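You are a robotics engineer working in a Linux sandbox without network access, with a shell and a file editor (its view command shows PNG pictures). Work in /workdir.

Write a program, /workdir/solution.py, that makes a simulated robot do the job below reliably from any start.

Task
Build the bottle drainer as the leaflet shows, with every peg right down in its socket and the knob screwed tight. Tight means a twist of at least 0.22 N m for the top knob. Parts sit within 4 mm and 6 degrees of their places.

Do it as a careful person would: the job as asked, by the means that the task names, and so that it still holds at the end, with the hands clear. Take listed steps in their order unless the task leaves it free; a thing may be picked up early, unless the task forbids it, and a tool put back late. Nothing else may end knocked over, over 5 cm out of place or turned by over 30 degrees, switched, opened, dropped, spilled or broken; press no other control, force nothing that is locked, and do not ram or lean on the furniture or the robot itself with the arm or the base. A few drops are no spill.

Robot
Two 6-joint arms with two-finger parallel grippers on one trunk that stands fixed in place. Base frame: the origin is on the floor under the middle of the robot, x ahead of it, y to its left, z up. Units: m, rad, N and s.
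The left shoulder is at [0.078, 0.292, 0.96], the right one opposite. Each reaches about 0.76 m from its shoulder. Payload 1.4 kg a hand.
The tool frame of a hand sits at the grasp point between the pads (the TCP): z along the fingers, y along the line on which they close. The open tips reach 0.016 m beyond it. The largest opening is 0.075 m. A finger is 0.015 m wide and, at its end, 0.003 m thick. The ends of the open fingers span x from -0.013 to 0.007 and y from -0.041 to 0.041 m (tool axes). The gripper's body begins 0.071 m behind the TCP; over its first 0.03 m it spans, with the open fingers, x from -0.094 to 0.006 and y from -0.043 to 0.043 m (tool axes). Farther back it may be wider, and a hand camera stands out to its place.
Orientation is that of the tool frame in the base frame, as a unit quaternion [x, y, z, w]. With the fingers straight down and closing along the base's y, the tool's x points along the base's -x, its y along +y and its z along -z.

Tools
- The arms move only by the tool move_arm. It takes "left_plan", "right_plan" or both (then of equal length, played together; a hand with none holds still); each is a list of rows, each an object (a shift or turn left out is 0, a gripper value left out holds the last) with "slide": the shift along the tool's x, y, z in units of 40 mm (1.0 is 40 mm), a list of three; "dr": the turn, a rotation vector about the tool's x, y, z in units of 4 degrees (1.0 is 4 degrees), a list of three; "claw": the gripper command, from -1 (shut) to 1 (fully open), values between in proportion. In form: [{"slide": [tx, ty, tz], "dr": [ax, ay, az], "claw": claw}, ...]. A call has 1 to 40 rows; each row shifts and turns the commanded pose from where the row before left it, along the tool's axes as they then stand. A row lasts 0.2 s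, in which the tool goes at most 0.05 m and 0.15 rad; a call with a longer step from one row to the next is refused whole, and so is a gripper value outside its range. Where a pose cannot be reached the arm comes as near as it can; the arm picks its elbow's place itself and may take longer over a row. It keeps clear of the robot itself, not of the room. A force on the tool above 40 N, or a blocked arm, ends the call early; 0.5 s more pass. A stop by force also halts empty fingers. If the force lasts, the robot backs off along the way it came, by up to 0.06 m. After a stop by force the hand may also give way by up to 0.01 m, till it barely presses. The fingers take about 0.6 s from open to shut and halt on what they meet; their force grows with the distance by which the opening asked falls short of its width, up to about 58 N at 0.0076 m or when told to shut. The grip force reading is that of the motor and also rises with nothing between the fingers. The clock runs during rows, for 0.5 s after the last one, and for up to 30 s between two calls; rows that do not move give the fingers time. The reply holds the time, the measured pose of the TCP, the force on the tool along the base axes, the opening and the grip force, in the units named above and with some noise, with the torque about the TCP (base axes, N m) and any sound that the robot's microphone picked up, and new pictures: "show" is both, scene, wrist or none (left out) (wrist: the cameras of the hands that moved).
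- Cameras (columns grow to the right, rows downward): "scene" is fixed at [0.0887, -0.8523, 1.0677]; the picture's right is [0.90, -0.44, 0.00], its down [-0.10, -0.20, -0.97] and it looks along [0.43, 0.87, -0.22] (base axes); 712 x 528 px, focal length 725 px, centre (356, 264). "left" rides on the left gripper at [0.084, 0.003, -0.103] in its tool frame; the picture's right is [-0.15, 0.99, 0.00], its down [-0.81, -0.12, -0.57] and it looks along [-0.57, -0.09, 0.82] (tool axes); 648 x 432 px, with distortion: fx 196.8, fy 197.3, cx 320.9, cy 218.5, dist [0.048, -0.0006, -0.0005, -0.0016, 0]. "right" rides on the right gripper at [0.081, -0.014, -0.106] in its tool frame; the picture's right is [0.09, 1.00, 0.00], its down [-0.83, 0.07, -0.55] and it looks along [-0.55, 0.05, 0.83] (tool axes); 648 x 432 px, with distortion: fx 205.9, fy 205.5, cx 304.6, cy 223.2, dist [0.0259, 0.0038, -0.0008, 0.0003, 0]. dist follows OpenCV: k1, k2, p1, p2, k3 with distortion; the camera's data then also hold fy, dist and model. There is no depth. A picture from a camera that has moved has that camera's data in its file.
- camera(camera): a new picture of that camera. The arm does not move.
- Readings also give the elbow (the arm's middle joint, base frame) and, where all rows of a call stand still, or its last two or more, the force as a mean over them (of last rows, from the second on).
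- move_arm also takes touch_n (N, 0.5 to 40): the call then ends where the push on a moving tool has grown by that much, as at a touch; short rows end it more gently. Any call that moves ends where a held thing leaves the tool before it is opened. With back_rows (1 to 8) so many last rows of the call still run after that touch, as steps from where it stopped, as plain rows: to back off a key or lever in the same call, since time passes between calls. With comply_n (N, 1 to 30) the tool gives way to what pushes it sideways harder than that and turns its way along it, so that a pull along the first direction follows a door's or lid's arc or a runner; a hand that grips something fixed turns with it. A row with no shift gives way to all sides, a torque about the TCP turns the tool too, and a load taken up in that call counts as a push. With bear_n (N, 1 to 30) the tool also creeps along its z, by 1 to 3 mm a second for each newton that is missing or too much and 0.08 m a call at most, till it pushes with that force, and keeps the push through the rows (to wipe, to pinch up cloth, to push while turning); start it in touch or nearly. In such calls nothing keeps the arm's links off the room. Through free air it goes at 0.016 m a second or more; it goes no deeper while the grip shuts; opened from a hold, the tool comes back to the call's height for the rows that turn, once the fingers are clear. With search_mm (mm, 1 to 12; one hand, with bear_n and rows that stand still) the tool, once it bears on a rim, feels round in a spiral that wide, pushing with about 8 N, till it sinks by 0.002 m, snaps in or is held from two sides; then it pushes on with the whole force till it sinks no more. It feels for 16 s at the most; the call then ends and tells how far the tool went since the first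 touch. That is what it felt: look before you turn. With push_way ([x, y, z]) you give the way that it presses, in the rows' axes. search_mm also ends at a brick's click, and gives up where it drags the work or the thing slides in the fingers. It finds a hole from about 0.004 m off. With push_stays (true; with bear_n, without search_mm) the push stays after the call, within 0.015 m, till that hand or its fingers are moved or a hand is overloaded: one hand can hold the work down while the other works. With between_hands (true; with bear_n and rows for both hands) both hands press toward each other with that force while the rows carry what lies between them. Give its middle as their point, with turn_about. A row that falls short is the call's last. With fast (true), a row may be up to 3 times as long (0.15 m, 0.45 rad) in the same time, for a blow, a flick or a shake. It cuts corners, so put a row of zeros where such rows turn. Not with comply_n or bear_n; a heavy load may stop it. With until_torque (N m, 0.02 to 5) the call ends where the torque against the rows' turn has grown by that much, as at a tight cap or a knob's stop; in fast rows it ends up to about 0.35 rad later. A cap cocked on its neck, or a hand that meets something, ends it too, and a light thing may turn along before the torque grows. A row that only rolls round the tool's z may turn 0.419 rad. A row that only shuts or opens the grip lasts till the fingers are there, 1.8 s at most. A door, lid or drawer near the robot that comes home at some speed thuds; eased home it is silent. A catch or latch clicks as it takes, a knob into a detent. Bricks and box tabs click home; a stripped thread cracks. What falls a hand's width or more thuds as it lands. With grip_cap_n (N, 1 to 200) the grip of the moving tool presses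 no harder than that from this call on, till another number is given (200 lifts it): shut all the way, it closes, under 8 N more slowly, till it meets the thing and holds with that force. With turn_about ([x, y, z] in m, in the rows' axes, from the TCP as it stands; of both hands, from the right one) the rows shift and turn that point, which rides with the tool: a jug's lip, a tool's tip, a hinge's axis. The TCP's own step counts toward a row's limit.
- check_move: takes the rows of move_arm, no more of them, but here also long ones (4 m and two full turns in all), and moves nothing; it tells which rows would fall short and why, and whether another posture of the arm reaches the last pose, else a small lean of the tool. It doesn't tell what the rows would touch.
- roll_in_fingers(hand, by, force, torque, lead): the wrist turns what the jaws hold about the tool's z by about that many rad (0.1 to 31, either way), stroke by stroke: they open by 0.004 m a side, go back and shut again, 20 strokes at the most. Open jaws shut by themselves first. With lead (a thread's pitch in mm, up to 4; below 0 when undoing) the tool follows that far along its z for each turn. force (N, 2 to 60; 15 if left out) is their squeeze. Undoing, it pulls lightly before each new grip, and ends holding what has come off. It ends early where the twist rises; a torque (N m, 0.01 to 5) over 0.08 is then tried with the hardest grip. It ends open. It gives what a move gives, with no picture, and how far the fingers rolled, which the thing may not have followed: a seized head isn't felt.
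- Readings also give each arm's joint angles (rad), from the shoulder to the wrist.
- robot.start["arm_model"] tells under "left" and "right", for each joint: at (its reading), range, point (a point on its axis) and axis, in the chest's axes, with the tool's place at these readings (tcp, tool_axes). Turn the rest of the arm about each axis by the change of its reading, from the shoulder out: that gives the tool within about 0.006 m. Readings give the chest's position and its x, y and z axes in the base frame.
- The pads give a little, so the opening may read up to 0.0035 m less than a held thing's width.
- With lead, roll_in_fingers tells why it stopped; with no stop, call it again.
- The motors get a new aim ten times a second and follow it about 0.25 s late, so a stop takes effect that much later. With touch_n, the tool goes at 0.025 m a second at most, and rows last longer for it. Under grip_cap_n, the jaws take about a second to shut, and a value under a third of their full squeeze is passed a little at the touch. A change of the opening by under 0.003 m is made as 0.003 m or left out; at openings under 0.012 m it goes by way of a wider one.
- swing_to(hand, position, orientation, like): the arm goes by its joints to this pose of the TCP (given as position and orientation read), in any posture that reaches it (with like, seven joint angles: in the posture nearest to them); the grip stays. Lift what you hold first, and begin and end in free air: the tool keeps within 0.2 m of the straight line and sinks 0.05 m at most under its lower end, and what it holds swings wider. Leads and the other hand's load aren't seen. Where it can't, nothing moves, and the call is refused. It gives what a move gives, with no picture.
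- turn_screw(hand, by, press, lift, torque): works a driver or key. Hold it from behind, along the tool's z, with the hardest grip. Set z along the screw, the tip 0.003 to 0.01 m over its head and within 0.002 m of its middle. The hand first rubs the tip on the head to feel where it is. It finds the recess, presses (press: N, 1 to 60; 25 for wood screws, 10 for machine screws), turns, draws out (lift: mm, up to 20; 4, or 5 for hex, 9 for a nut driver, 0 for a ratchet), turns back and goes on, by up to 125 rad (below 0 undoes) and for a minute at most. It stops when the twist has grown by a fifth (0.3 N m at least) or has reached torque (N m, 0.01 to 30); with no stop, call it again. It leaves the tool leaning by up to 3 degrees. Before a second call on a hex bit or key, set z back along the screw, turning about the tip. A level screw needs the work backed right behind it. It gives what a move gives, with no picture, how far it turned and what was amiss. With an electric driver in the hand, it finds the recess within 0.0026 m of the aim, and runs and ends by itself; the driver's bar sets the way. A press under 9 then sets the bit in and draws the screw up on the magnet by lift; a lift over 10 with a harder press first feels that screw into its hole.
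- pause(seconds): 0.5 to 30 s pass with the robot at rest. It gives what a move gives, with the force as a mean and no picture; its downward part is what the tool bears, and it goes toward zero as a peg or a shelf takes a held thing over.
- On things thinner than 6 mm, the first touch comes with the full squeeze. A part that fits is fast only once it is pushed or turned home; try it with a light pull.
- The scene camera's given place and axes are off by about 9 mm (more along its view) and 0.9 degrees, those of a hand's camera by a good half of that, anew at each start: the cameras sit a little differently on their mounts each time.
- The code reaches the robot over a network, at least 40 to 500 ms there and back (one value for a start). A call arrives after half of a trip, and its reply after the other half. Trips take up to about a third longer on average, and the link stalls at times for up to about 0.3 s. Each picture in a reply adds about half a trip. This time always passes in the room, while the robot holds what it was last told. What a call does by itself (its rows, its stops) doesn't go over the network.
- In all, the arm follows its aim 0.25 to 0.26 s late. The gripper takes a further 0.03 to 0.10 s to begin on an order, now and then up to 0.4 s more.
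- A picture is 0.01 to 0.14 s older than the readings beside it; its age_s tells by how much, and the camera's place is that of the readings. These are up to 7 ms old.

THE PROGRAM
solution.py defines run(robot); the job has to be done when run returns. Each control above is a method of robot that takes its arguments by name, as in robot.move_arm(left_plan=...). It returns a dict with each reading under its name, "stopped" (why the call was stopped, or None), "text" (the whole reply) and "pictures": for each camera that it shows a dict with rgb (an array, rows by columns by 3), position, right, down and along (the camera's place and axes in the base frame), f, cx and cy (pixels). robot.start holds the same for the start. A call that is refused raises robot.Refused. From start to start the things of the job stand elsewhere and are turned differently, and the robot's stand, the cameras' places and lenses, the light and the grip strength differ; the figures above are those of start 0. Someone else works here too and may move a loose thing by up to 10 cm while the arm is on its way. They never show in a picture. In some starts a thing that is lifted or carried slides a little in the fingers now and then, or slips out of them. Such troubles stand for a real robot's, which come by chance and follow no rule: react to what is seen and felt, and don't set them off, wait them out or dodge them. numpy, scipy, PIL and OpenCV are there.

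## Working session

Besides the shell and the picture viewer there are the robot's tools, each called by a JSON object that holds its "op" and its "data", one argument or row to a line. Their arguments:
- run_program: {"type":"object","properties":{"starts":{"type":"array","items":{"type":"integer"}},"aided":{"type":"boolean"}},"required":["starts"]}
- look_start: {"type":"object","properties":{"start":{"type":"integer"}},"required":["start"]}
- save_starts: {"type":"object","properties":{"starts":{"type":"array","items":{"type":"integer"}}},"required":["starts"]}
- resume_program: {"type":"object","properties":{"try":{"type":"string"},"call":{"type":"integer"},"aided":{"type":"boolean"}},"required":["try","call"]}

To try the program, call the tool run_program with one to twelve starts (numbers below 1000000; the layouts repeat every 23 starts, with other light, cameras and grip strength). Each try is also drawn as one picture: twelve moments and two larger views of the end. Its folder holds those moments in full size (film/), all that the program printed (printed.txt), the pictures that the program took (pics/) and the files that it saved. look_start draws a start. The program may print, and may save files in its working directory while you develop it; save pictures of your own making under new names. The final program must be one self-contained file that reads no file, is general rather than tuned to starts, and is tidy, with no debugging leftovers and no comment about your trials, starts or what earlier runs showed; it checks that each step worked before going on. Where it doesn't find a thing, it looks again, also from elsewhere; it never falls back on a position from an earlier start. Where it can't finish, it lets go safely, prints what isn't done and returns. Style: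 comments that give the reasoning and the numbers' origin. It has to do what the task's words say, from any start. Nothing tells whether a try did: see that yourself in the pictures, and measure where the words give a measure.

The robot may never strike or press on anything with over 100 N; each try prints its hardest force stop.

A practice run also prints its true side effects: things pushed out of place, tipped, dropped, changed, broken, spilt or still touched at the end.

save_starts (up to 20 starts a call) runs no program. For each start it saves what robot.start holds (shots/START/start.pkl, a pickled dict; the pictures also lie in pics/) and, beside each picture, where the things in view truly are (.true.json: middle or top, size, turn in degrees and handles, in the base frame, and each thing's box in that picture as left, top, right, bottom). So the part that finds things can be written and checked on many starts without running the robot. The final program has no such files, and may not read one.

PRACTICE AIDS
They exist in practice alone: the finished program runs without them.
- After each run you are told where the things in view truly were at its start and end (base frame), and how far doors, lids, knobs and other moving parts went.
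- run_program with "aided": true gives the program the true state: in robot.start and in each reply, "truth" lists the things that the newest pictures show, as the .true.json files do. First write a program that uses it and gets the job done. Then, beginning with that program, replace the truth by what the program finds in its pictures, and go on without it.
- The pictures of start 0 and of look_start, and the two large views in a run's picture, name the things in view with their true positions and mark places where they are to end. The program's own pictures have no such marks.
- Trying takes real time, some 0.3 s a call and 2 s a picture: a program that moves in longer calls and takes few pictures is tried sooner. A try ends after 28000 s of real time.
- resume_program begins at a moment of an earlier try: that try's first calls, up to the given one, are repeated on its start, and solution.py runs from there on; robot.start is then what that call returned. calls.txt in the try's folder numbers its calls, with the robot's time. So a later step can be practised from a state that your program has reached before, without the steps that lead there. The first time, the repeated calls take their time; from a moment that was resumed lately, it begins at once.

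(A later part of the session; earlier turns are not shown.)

View /workdir/dev/leaf.png

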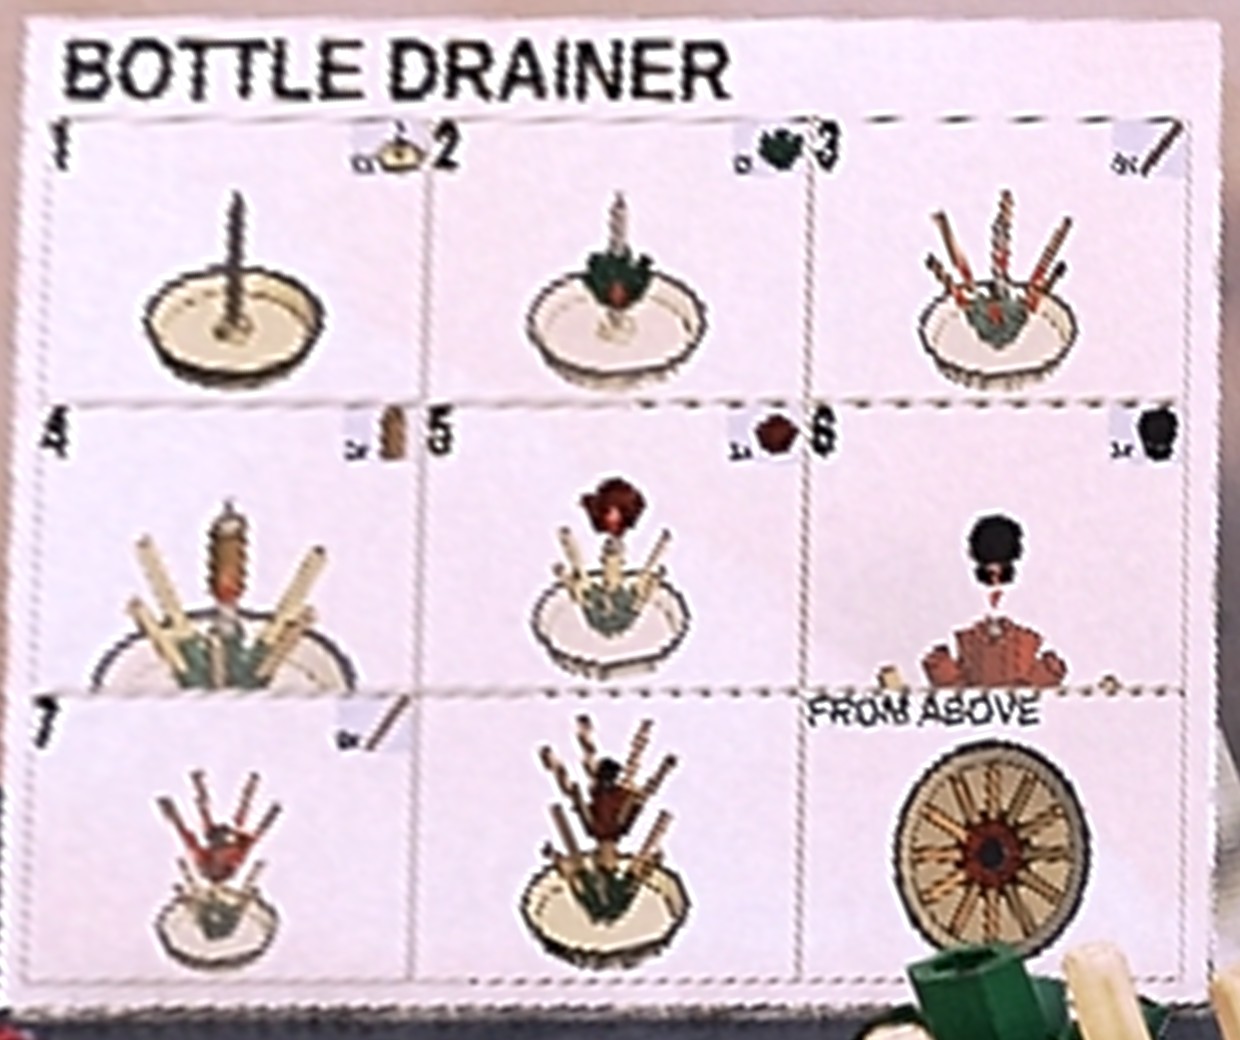

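View /workdir/dev/m0.jpg

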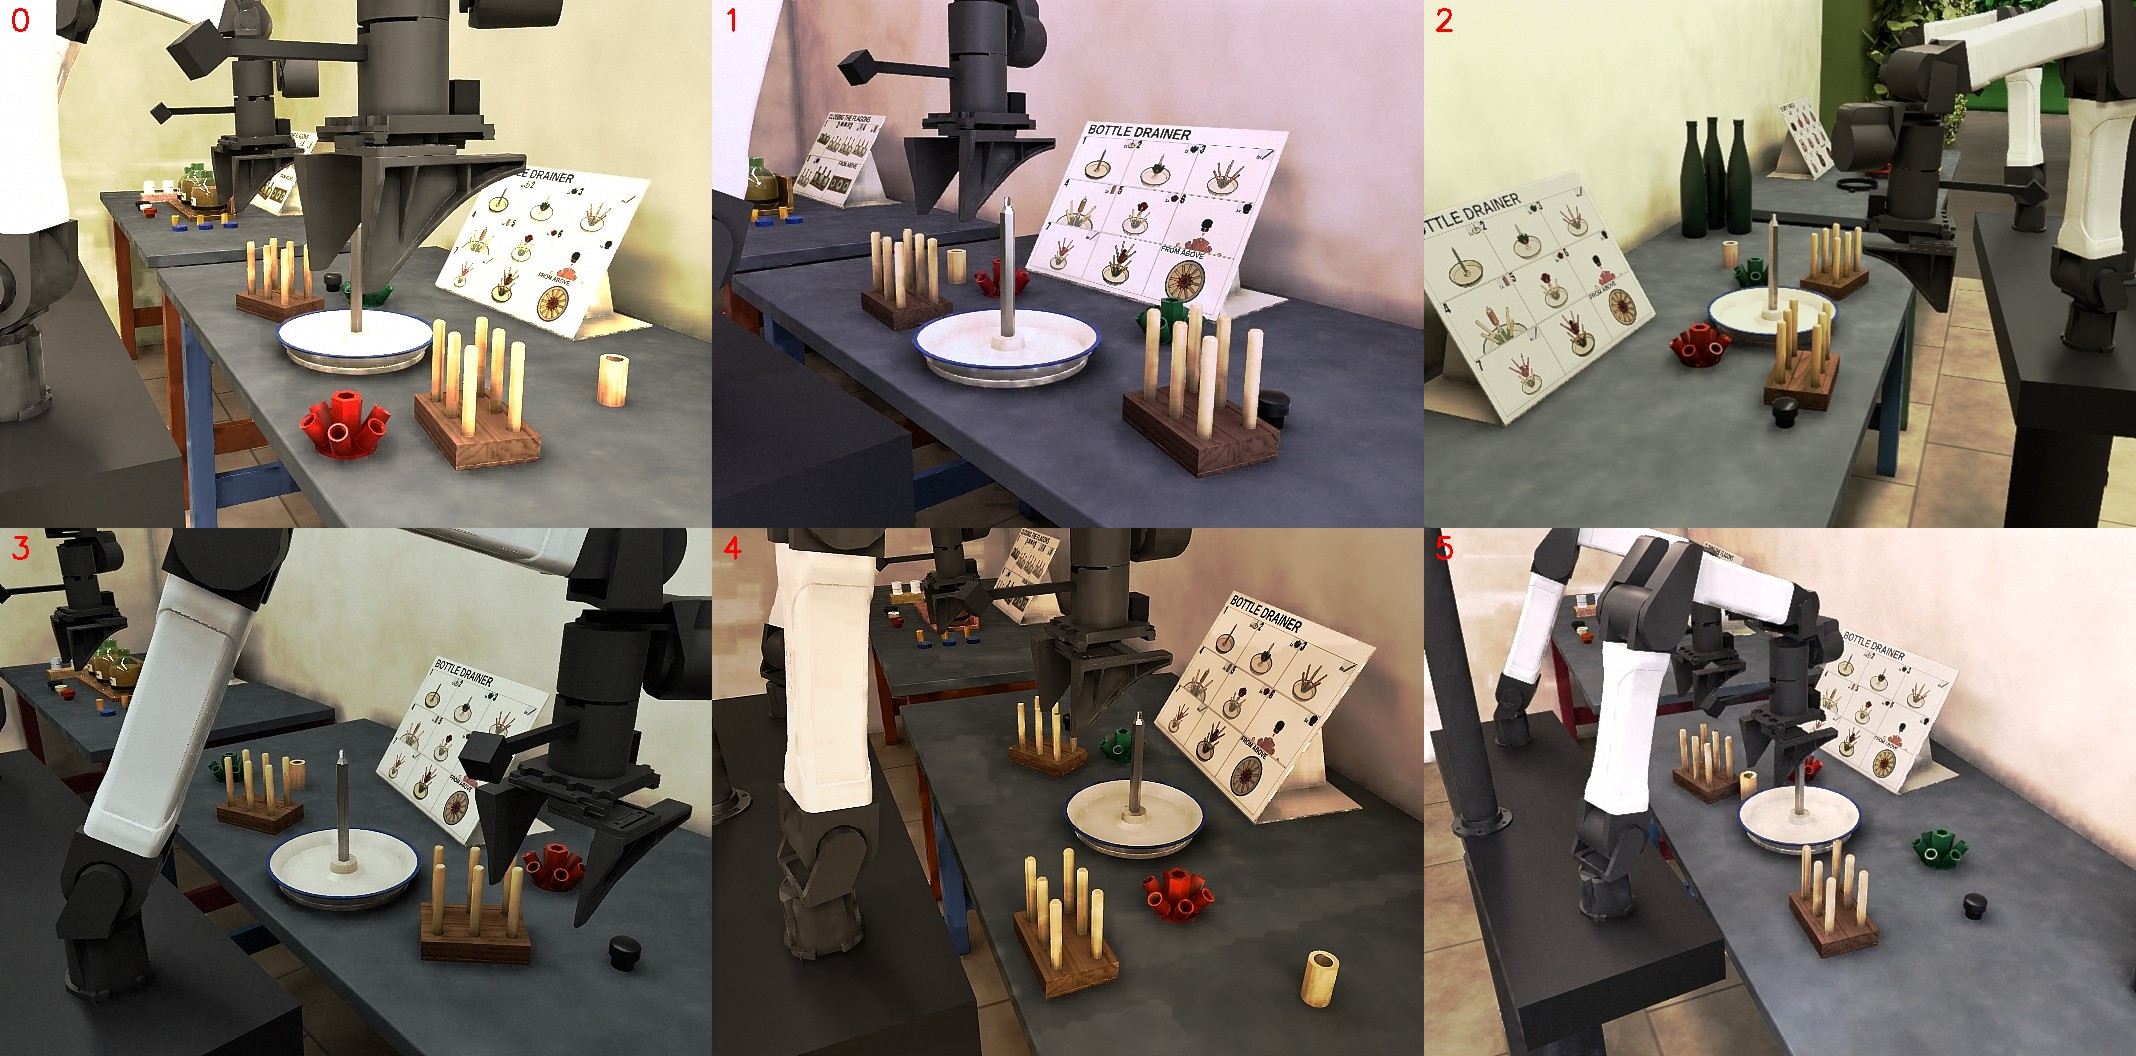

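View /workdir/dev/m1.jpg

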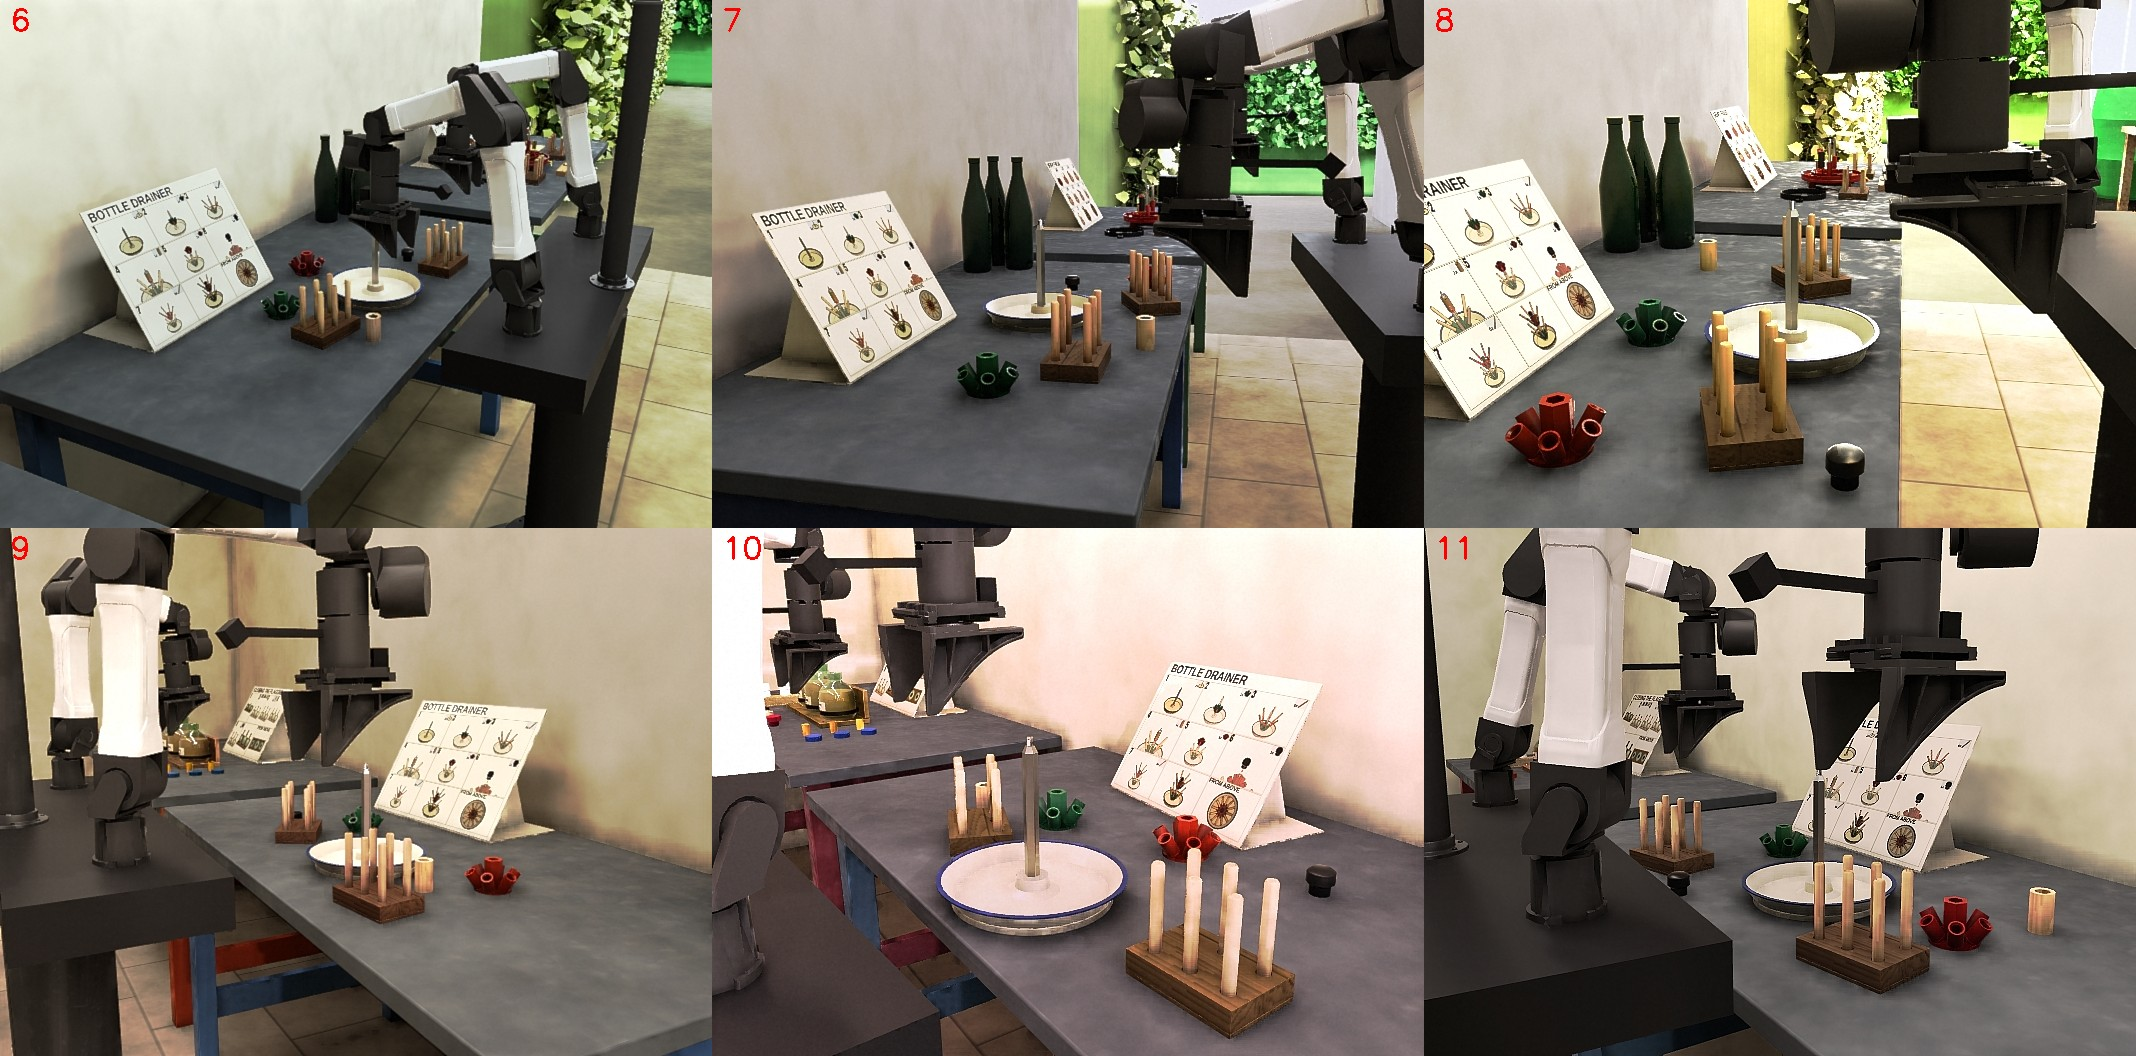

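View /workdir/dev/m2.jpg

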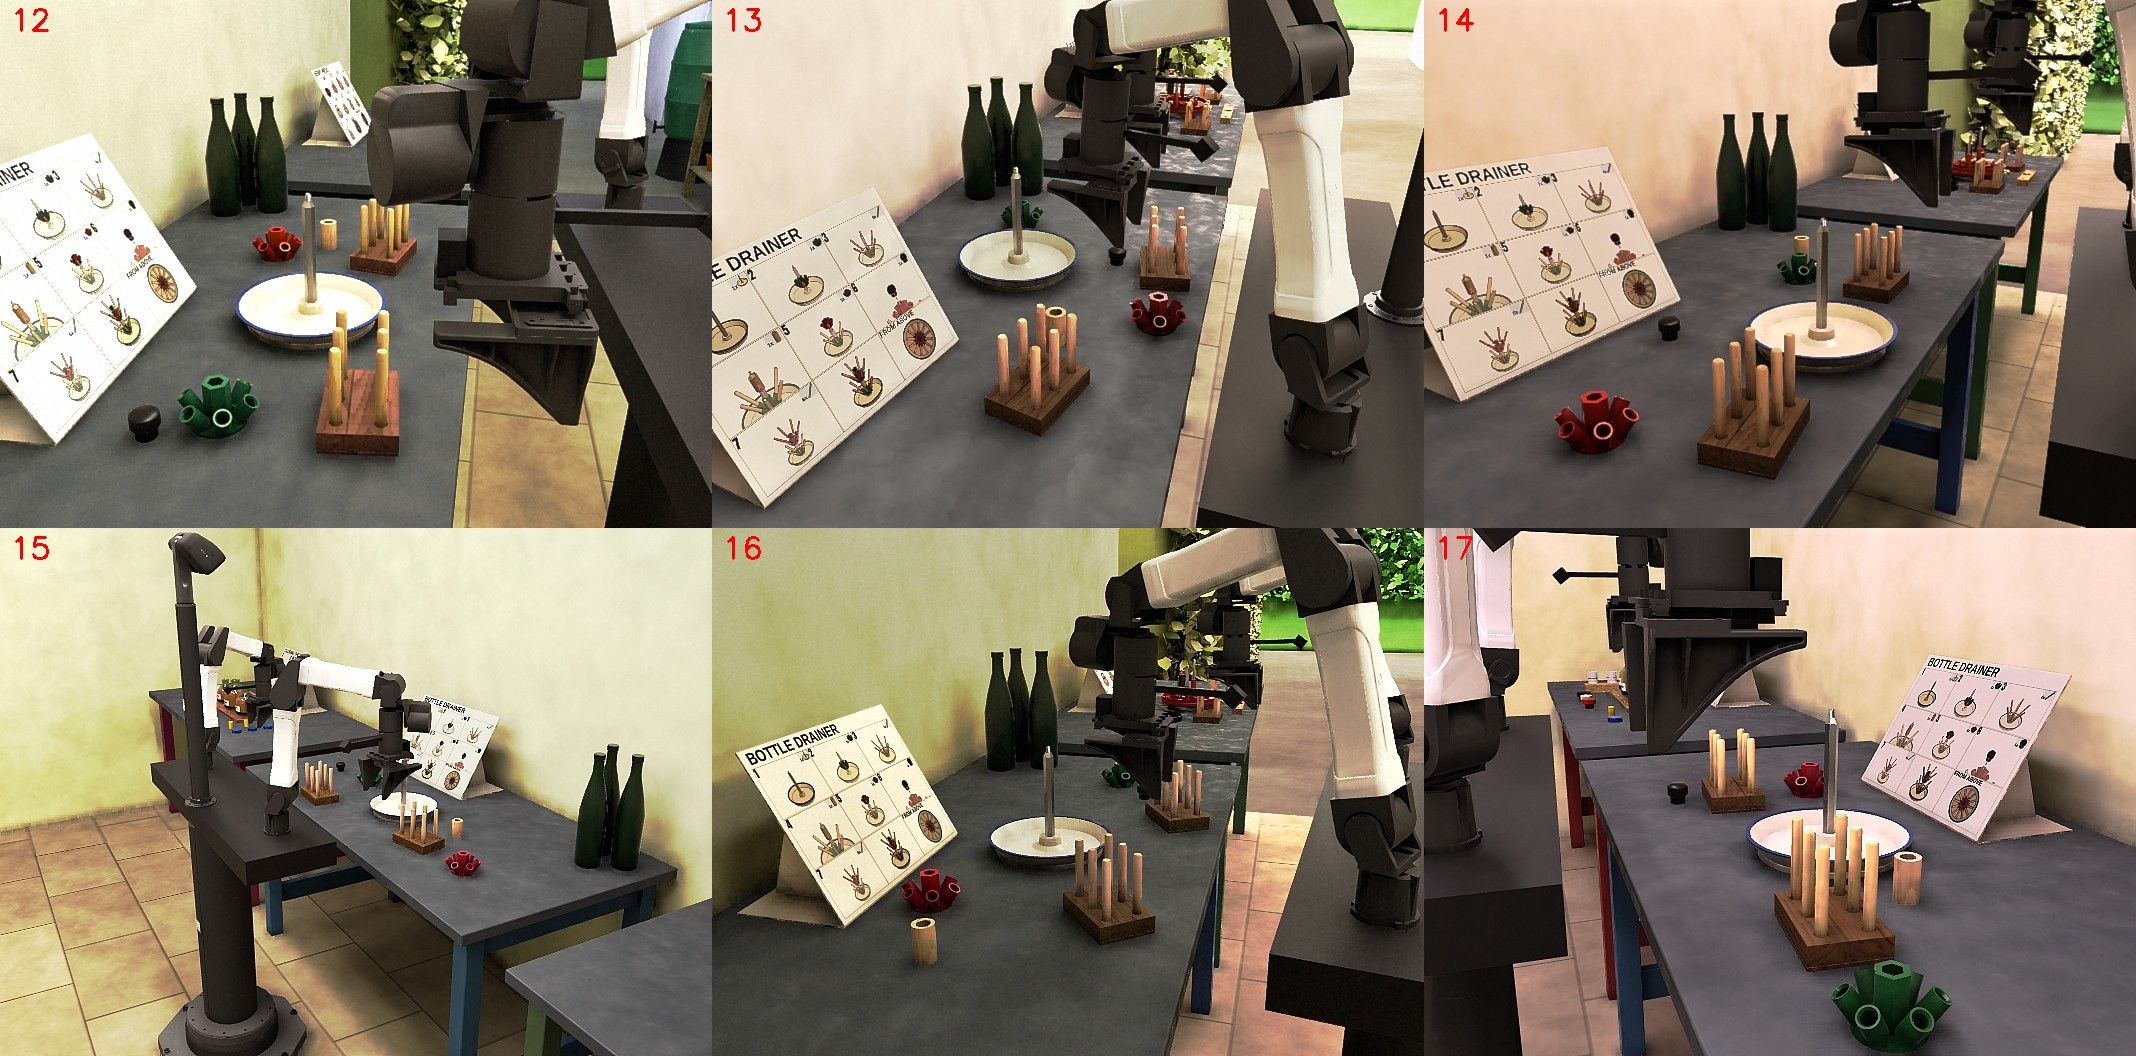

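View /workdir/dev/m3.jpg

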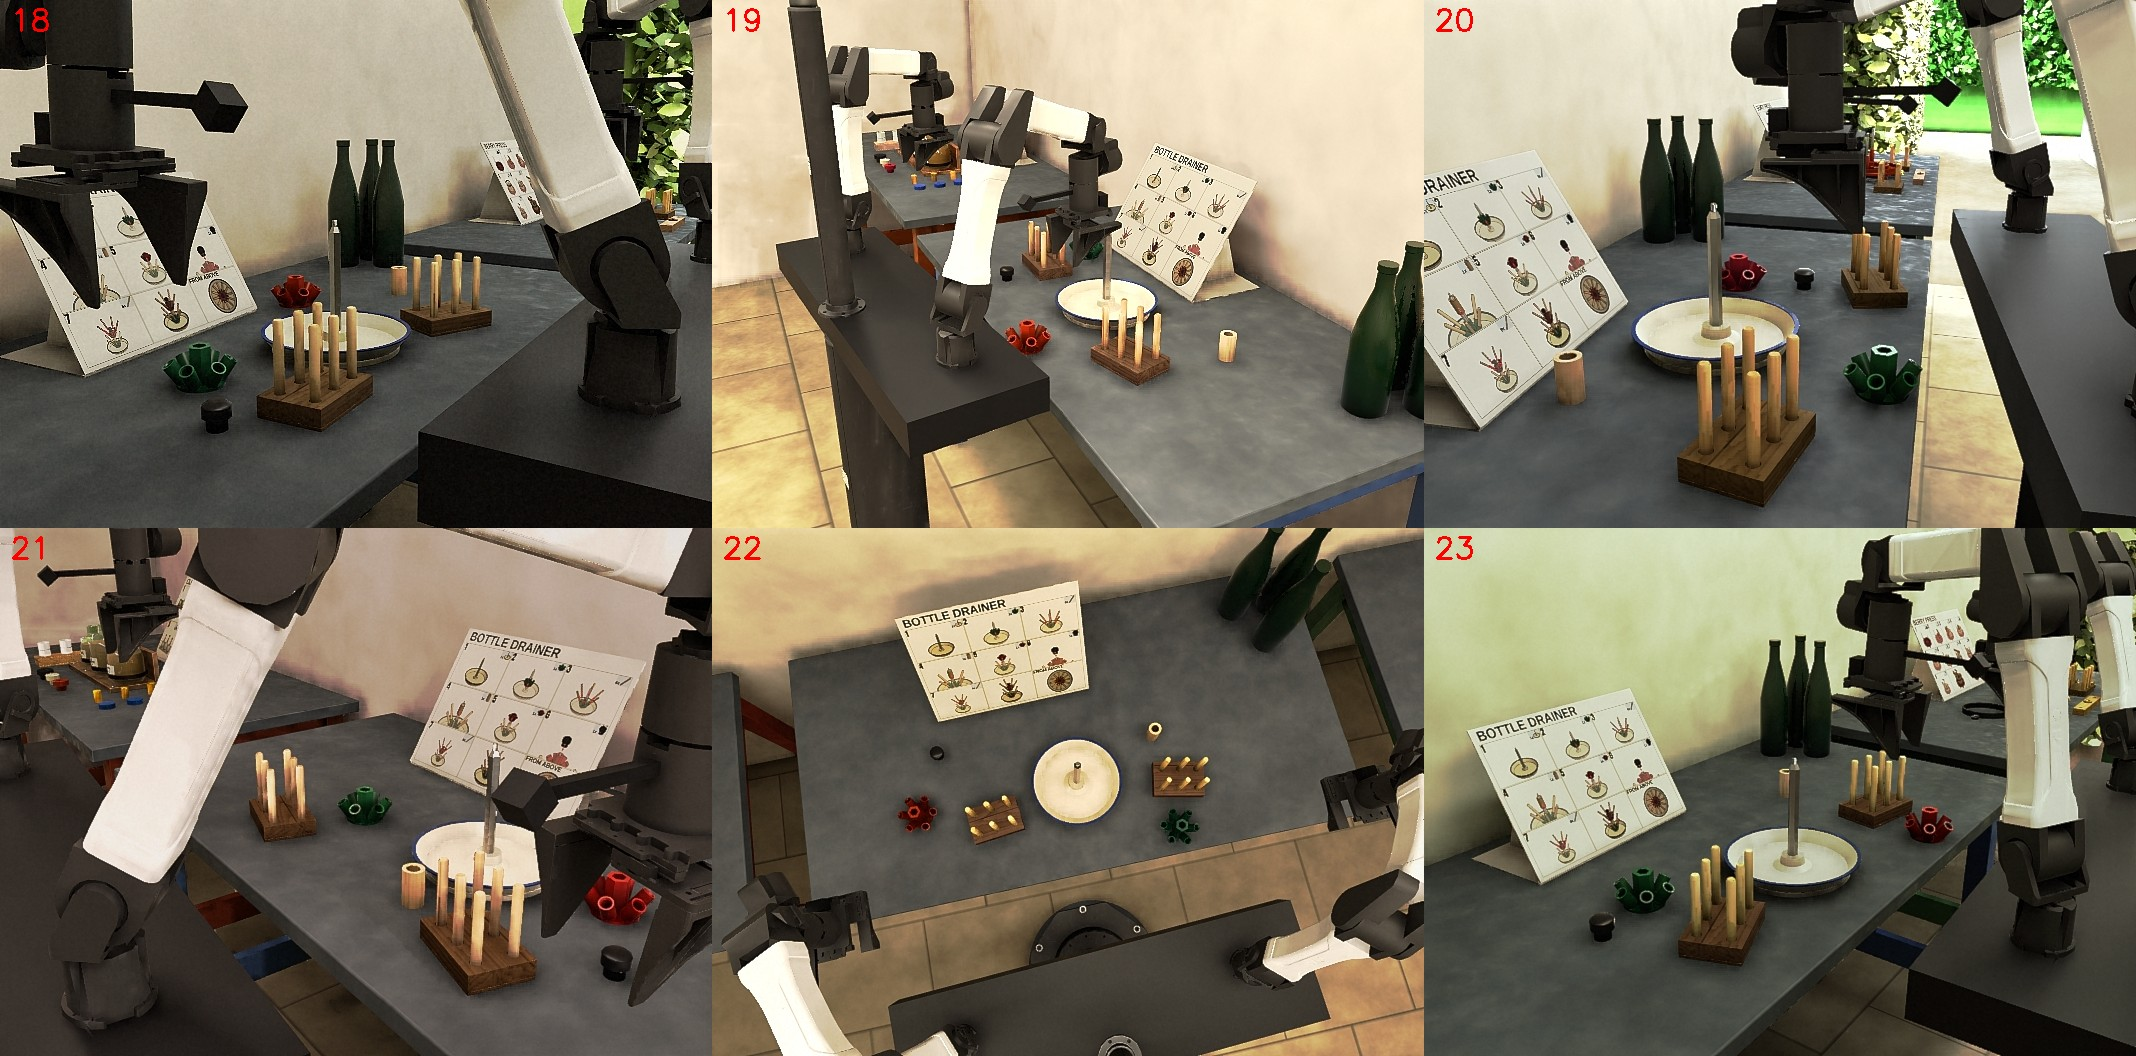

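```bash
cd /workdir && cat > dev/base0.py <<'E'
import numpy as np, pickle, time
from scipy.spatial.transform import Rotation as Rot
LOG=[]
def pose(r,h):
    return np.array(r[h+'_position']),Rot.from_quat(r[h+'_orientation']).as_matrix()
DOWN=np.diag([-1.,1,-1])
def rz(a): return Rot.from_euler('z',a,degrees=True).as_matrix()
def ry(a): return Rot.from_euler('y',a,degrees=True).as_matrix()
def rx(a): return Rot.from_euler('x',a,degrees=True).as_matrix()
class Arm:
    def __init__(s,robot,h):
        s.r=robot;s.h=h;s.last=robot.start;s.p,s.R=pose(robot.start,h)
    def rows(s,p,R,step=0.03,astep=0.12,claw=None,hold=0):
        rv=Rot.from_matrix(s.R.T@R).as_rotvec()
        n=max(1,int(np.ceil(max(np.linalg.norm(p-s.p)/step,np.linalg.norm(rv)/astep))))
        out=[]
        for i in range(n):
            Ri=s.R@Rot.from_rotvec(rv*i/n).as_matrix()
            row={'slide':(Ri.T@(p-s.p)/n/0.04).tolist(),'dr':(np.degrees(rv/n)/4).tolist()}
            if claw is not None: row['claw']=claw
            out.append(row)
        return out+[{'slide':[0,0,0]}]*hold
    def go(s,p=None,R=None,step=0.03,astep=0.12,claw=None,hold=0,tag='',**kw):
        p=s.p if p is None else np.array(p,float); R=s.R if R is None else R
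        rows=s.rows(p,R,step,astep,claw,hold)
        for i in range(0,len(rows),40):
            t=time.time()
            r=s.r.move_arm(**{s.h+'_plan':rows[i:i+40]},**kw)
        s.p,s.R=p,R;s.last=r
        mp,mR=pose(r,s.h)
        print(tag,s.h,'t',r['time'],'real %.2f'%(time.time()-t),'cmd',p.round(4),'err mm',((mp-p)*1e3).round(1),'deg',np.degrees(Rot.from_matrix(mR@R.T).as_rotvec()).round(2),'F',r[s.h+'_ft_force'],'T',r[s.h+'_ft_torque'],'gap',r[s.h+'_finger_gap'],r[s.h+'_grip_force'],'q',r[s.h+'_joint angles'],r['stopped'])
        LOG.append(dict(tag=tag,h=s.h,p=p,R=R,r=r))
        return r
    def snap(s,tag='',cam=None):
        t=time.time()
        r=s.r.camera(camera=cam or s.h)
        print('snap',tag,'%.2f'%(time.time()-t))
        LOG.append(dict(tag=tag,h=s.h,p=s.p,R=s.R,r=r))
        return r
def save():
    pickle.dump(LOG,open('log.pkl','wb'))
E
cat dev/base0.py > solution.py; cat >> solution.py <<'E'
def run(robot):
    LOG.append(dict(tag='start',r=robot.start))
    print(robot.start.get('truth'))
    L=Arm(robot,'left');R=Arm(robot,'right')
    try:
        for i in range(2): r=L.go(tag='still')
        print(r['text']); print(r.keys())
        L.go([0.45,0.3,1.0],DOWN,tag='move')
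        for i in range(3): L.go(tag='still')
        for ax in range(3):
            for sg in (1,-1):
                for i in range(8):
                    d=np.zeros(3);d[ax]=sg*0.002
                    L.go(L.p+d,tag=f'step{ax}{sg}')
        print(robot.check_move(left_plan=[{'slide':[-10,0,0]}])['text'])
        print(robot.check_move(left_plan=[{'slide':[-1,0,0]}]))
        hub=np.array([0.708,0.171,0.775])
        for yaw,pit,d in [(0,-20,0.10),(0,-20,0.04),(-40,-20,0.04),(20,-40,0.05)]:
            Rr=rz(yaw)@ry(pit)@DOWN
            L.go(hub+[0,0,d],Rr,tag='hub',hold=2)
            r=L.snap('hub')
        print(r['text']); print(r.keys()); print(r['truth'])
        L.snap('hub','scene')
        L.go([0.6,0.25,1.0],ry(-20)@DOWN,tag='up',hold=2); L.snap('up')
    finally: save()
E
```

```text
(no output)
```

{"op": "run_program", "data": {
  "starts": [1],
  "aided": true
}}

```text
start 1: the program ran to its end; ended at 66 s after 67 calls; force stops 0; side effects: none; picture: runs/004_start1/film.png
truly, at the start (base frame, m): drip dish middle [0.518, -0.08, 0.823], turned -175.0 degrees; green hub middle [0.738, -0.171, 0.747], turned 77.0 degrees; red hub middle [0.708, 0.171, 0.747], turned 151.0 degrees; drainer peg middle [0.5, 0.217, 0.783], turned 154.0 degrees; drainer peg middle [0.551, 0.21, 0.783], turned -76.0 degrees; drainer peg middle [0.493, 0.172, 0.783], turned 173.0 degrees; drainer peg middle [0.544, 0.164, 0.783], turned 94.0 degrees; drainer peg middle [0.486, 0.126, 0.783], turned -8.0 degrees; drainer peg middle [0.537, 0.118, 0.783], turned 92.0 degrees; drainer peg middle [0.505, -0.33, 0.783], turned 147.0 degrees; drainer peg middle [0.554, -0.346, 0.783], turned -144.0 degrees; drainer peg middle [0.491, -0.374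, 0.783], turned 162.0 degrees; drainer peg middle [0.54, -0.39, 0.783], turned -81.0 degrees; drainer peg middle [0.477, -0.419, 0.783], turned 17.0 degrees; drainer peg middle [0.526, -0.434, 0.783], turned -61.0 degrees; wooden spacer middle [0.695, 0.285, 0.747], turned -108.0 degrees
truly, at the end (base frame, m): drip dish middle [0.518, -0.08, 0.823], turned -175.0 degrees; green hub middle [0.738, -0.171, 0.747], turned 77.0 degrees; red hub middle [0.708, 0.171, 0.747], turned 151.0 degrees; drainer peg middle [0.5, 0.217, 0.783], turned 154.0 degrees; drainer peg middle [0.551, 0.209, 0.783], turned -76.0 degrees; drainer peg middle [0.493, 0.172, 0.783], turned 173.0 degrees; drainer peg middle [0.544, 0.164, 0.783], turned 94.0 degrees; drainer peg middle [0.486, 0.126, 0.783], turned -8.0 degrees; drainer peg middle [0.537, 0.118, 0.783], turned 92.0 degrees; drainer peg middle [0.505, -0.33, 0.783], turned 147.0 degrees; drainer peg middle [0.554, -0.346, 0.783], turned -144.0 degrees; drainer peg middle [0.491, -0.374, 0.783], turned 162.0 degrees; drainer peg middle [0.54, -0.39, 0.783], turned -81.0 degrees; drainer peg middle [0.477, -0.419, 0.783], turned 17.0 degrees; drainer peg middle [0.526, -0.434, 0.783], turned -61.0 degrees; wooden spacer middle [0.695, 0.285, 0.747], turned -108.0 degrees
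0.518, -0.08, 0.823], 'size': [0.239, 0.239, 0.209], 'yaw': -175.0, 'tilt': 0, 'foot_top_z': [0.718, 0.928]}, {'name': 'green hub', 'centre': [0.738, -0.171, 0.747], 'size': [0.103, 0.092, 0.057], 'yaw': 77.0, 'tilt': 0, 'foot_top_z': [0.719, 0.775]}, {'name': 'red hub', 'centre': [0.708, 0.171, 0.747], 'size': [0.092, 0.103, 0.057], 'yaw': 151.0, 'tilt': 0, 'foot_top_z': [0.719, 0.775]}, {'name': 'drainer peg', 'centre': [0.5, 0.217, 0.783], 'size': [0.013, 0.013, 0.119], 'yaw': 154.0, 'tilt': 0, 'foot_top_z': [0.724, 0.842]}, {'name': 'drainer peg', 'centre': [0.551, 0.209, 0.783], 'size': [0.013, 0.013, 0.119], 'yaw': -76.0, 'tilt': 1, 'foot_top_z': [0.724, 0.842]}, {'name': 'drainer peg', 'centre': [0.493, 0.172, 0.783], 'size': [0.013, 0.013, 0.119], 'yaw': 173.0, 'tilt': 0, 'foot_top_z': [0.724, 0.842]}, {'name': 'drainer peg', 'centre': [0.544, 0.164, 0.783], 'size': [0.013, 0.013, 0.119], 'yaw': 94.0, 'tilt': 0, 'foot_top_z': [0.724, 0.842]}, {'name': 'drainer peg', 'centre': [0.486, 0.126, 0.783], 'size': [0.013, 0.013, 0.119], 'yaw': -8.0, 'tilt': 0, 'foot_top_z': [0.724, 0.842]}, {'name': 'drainer peg', 'centre': [0.537, 0.118, 0.783], 'size': [0.013, 0.013, 0.119], 'yaw': 92.0, 'tilt': 0, 'foot_top_z': [0.724, 0.842]}, {'name': 'drainer peg', 'centre': [0.505, -0.33, 0.783], 'size': [0.013, 0.013, 0.119], 'yaw': 147.0, 'tilt': 0, 'foot_top_z': [0.724, 0.842]}, {'name': 'drainer peg', 'centre': [0.554, -0.346, 0.783], 'size': [0.013, 0.013, 0.119], 'yaw': -144.0, 'tilt': 0, 'foot_top_z': [0.724, 0.842]}, {'name': 'drainer peg', 'centre': [0.491, -0.374, 0.783], 'size': [0.013, 0.013, 0.119], 'yaw': 162.0, 'tilt': 0, 'foot_top_z': [0.724, 0.842]}, {'name': 'drainer peg', 'centre': [0.54, -0.39, 0.783], 'size': [0.013, 0.013, 0.119], 'yaw': -81.0, 'tilt': 0, 'foot_top_z':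 [0.724, 0.842]}, {'name': 'drainer peg', 'centre': [0.477, -0.419, 0.783], 'size': [0.013, 0.013, 0.119], 'yaw': 17.0, 'tilt': 0, 'foot_top_z': [0.724, 0.842]}, {'name': 'drainer peg', 'centre': [0.526, -0.434, 0.783], 'size': [0.013, 0.013, 0.119], 'yaw': -61.0, 'tilt': 0, 'foot_top_z': [0.724, 0.842]}, {'name': 'wooden spacer', 'centre': [0.695, 0.285, 0.747], 'size': [0.033, 0.033, 0.057], 'yaw': -108.0, 'tilt': 0, 'foot_top_z': [0.718, 0.775]}]
snap hub 0.57
up left t 65.3 real 1.54 cmd [0.6  0.25 1.  ] err mm [-125.2   74.7   43.3] deg [1.07 5.17 2.52] F [-3.3, 0.0, -1.4] T [-0.01, 0.0, 0.06] gap 0.0749 0.1 q [-0.051, 0.6, 0.0, 0.763, 1.518, 1.588, -0.014] None
snap up 0.67
```

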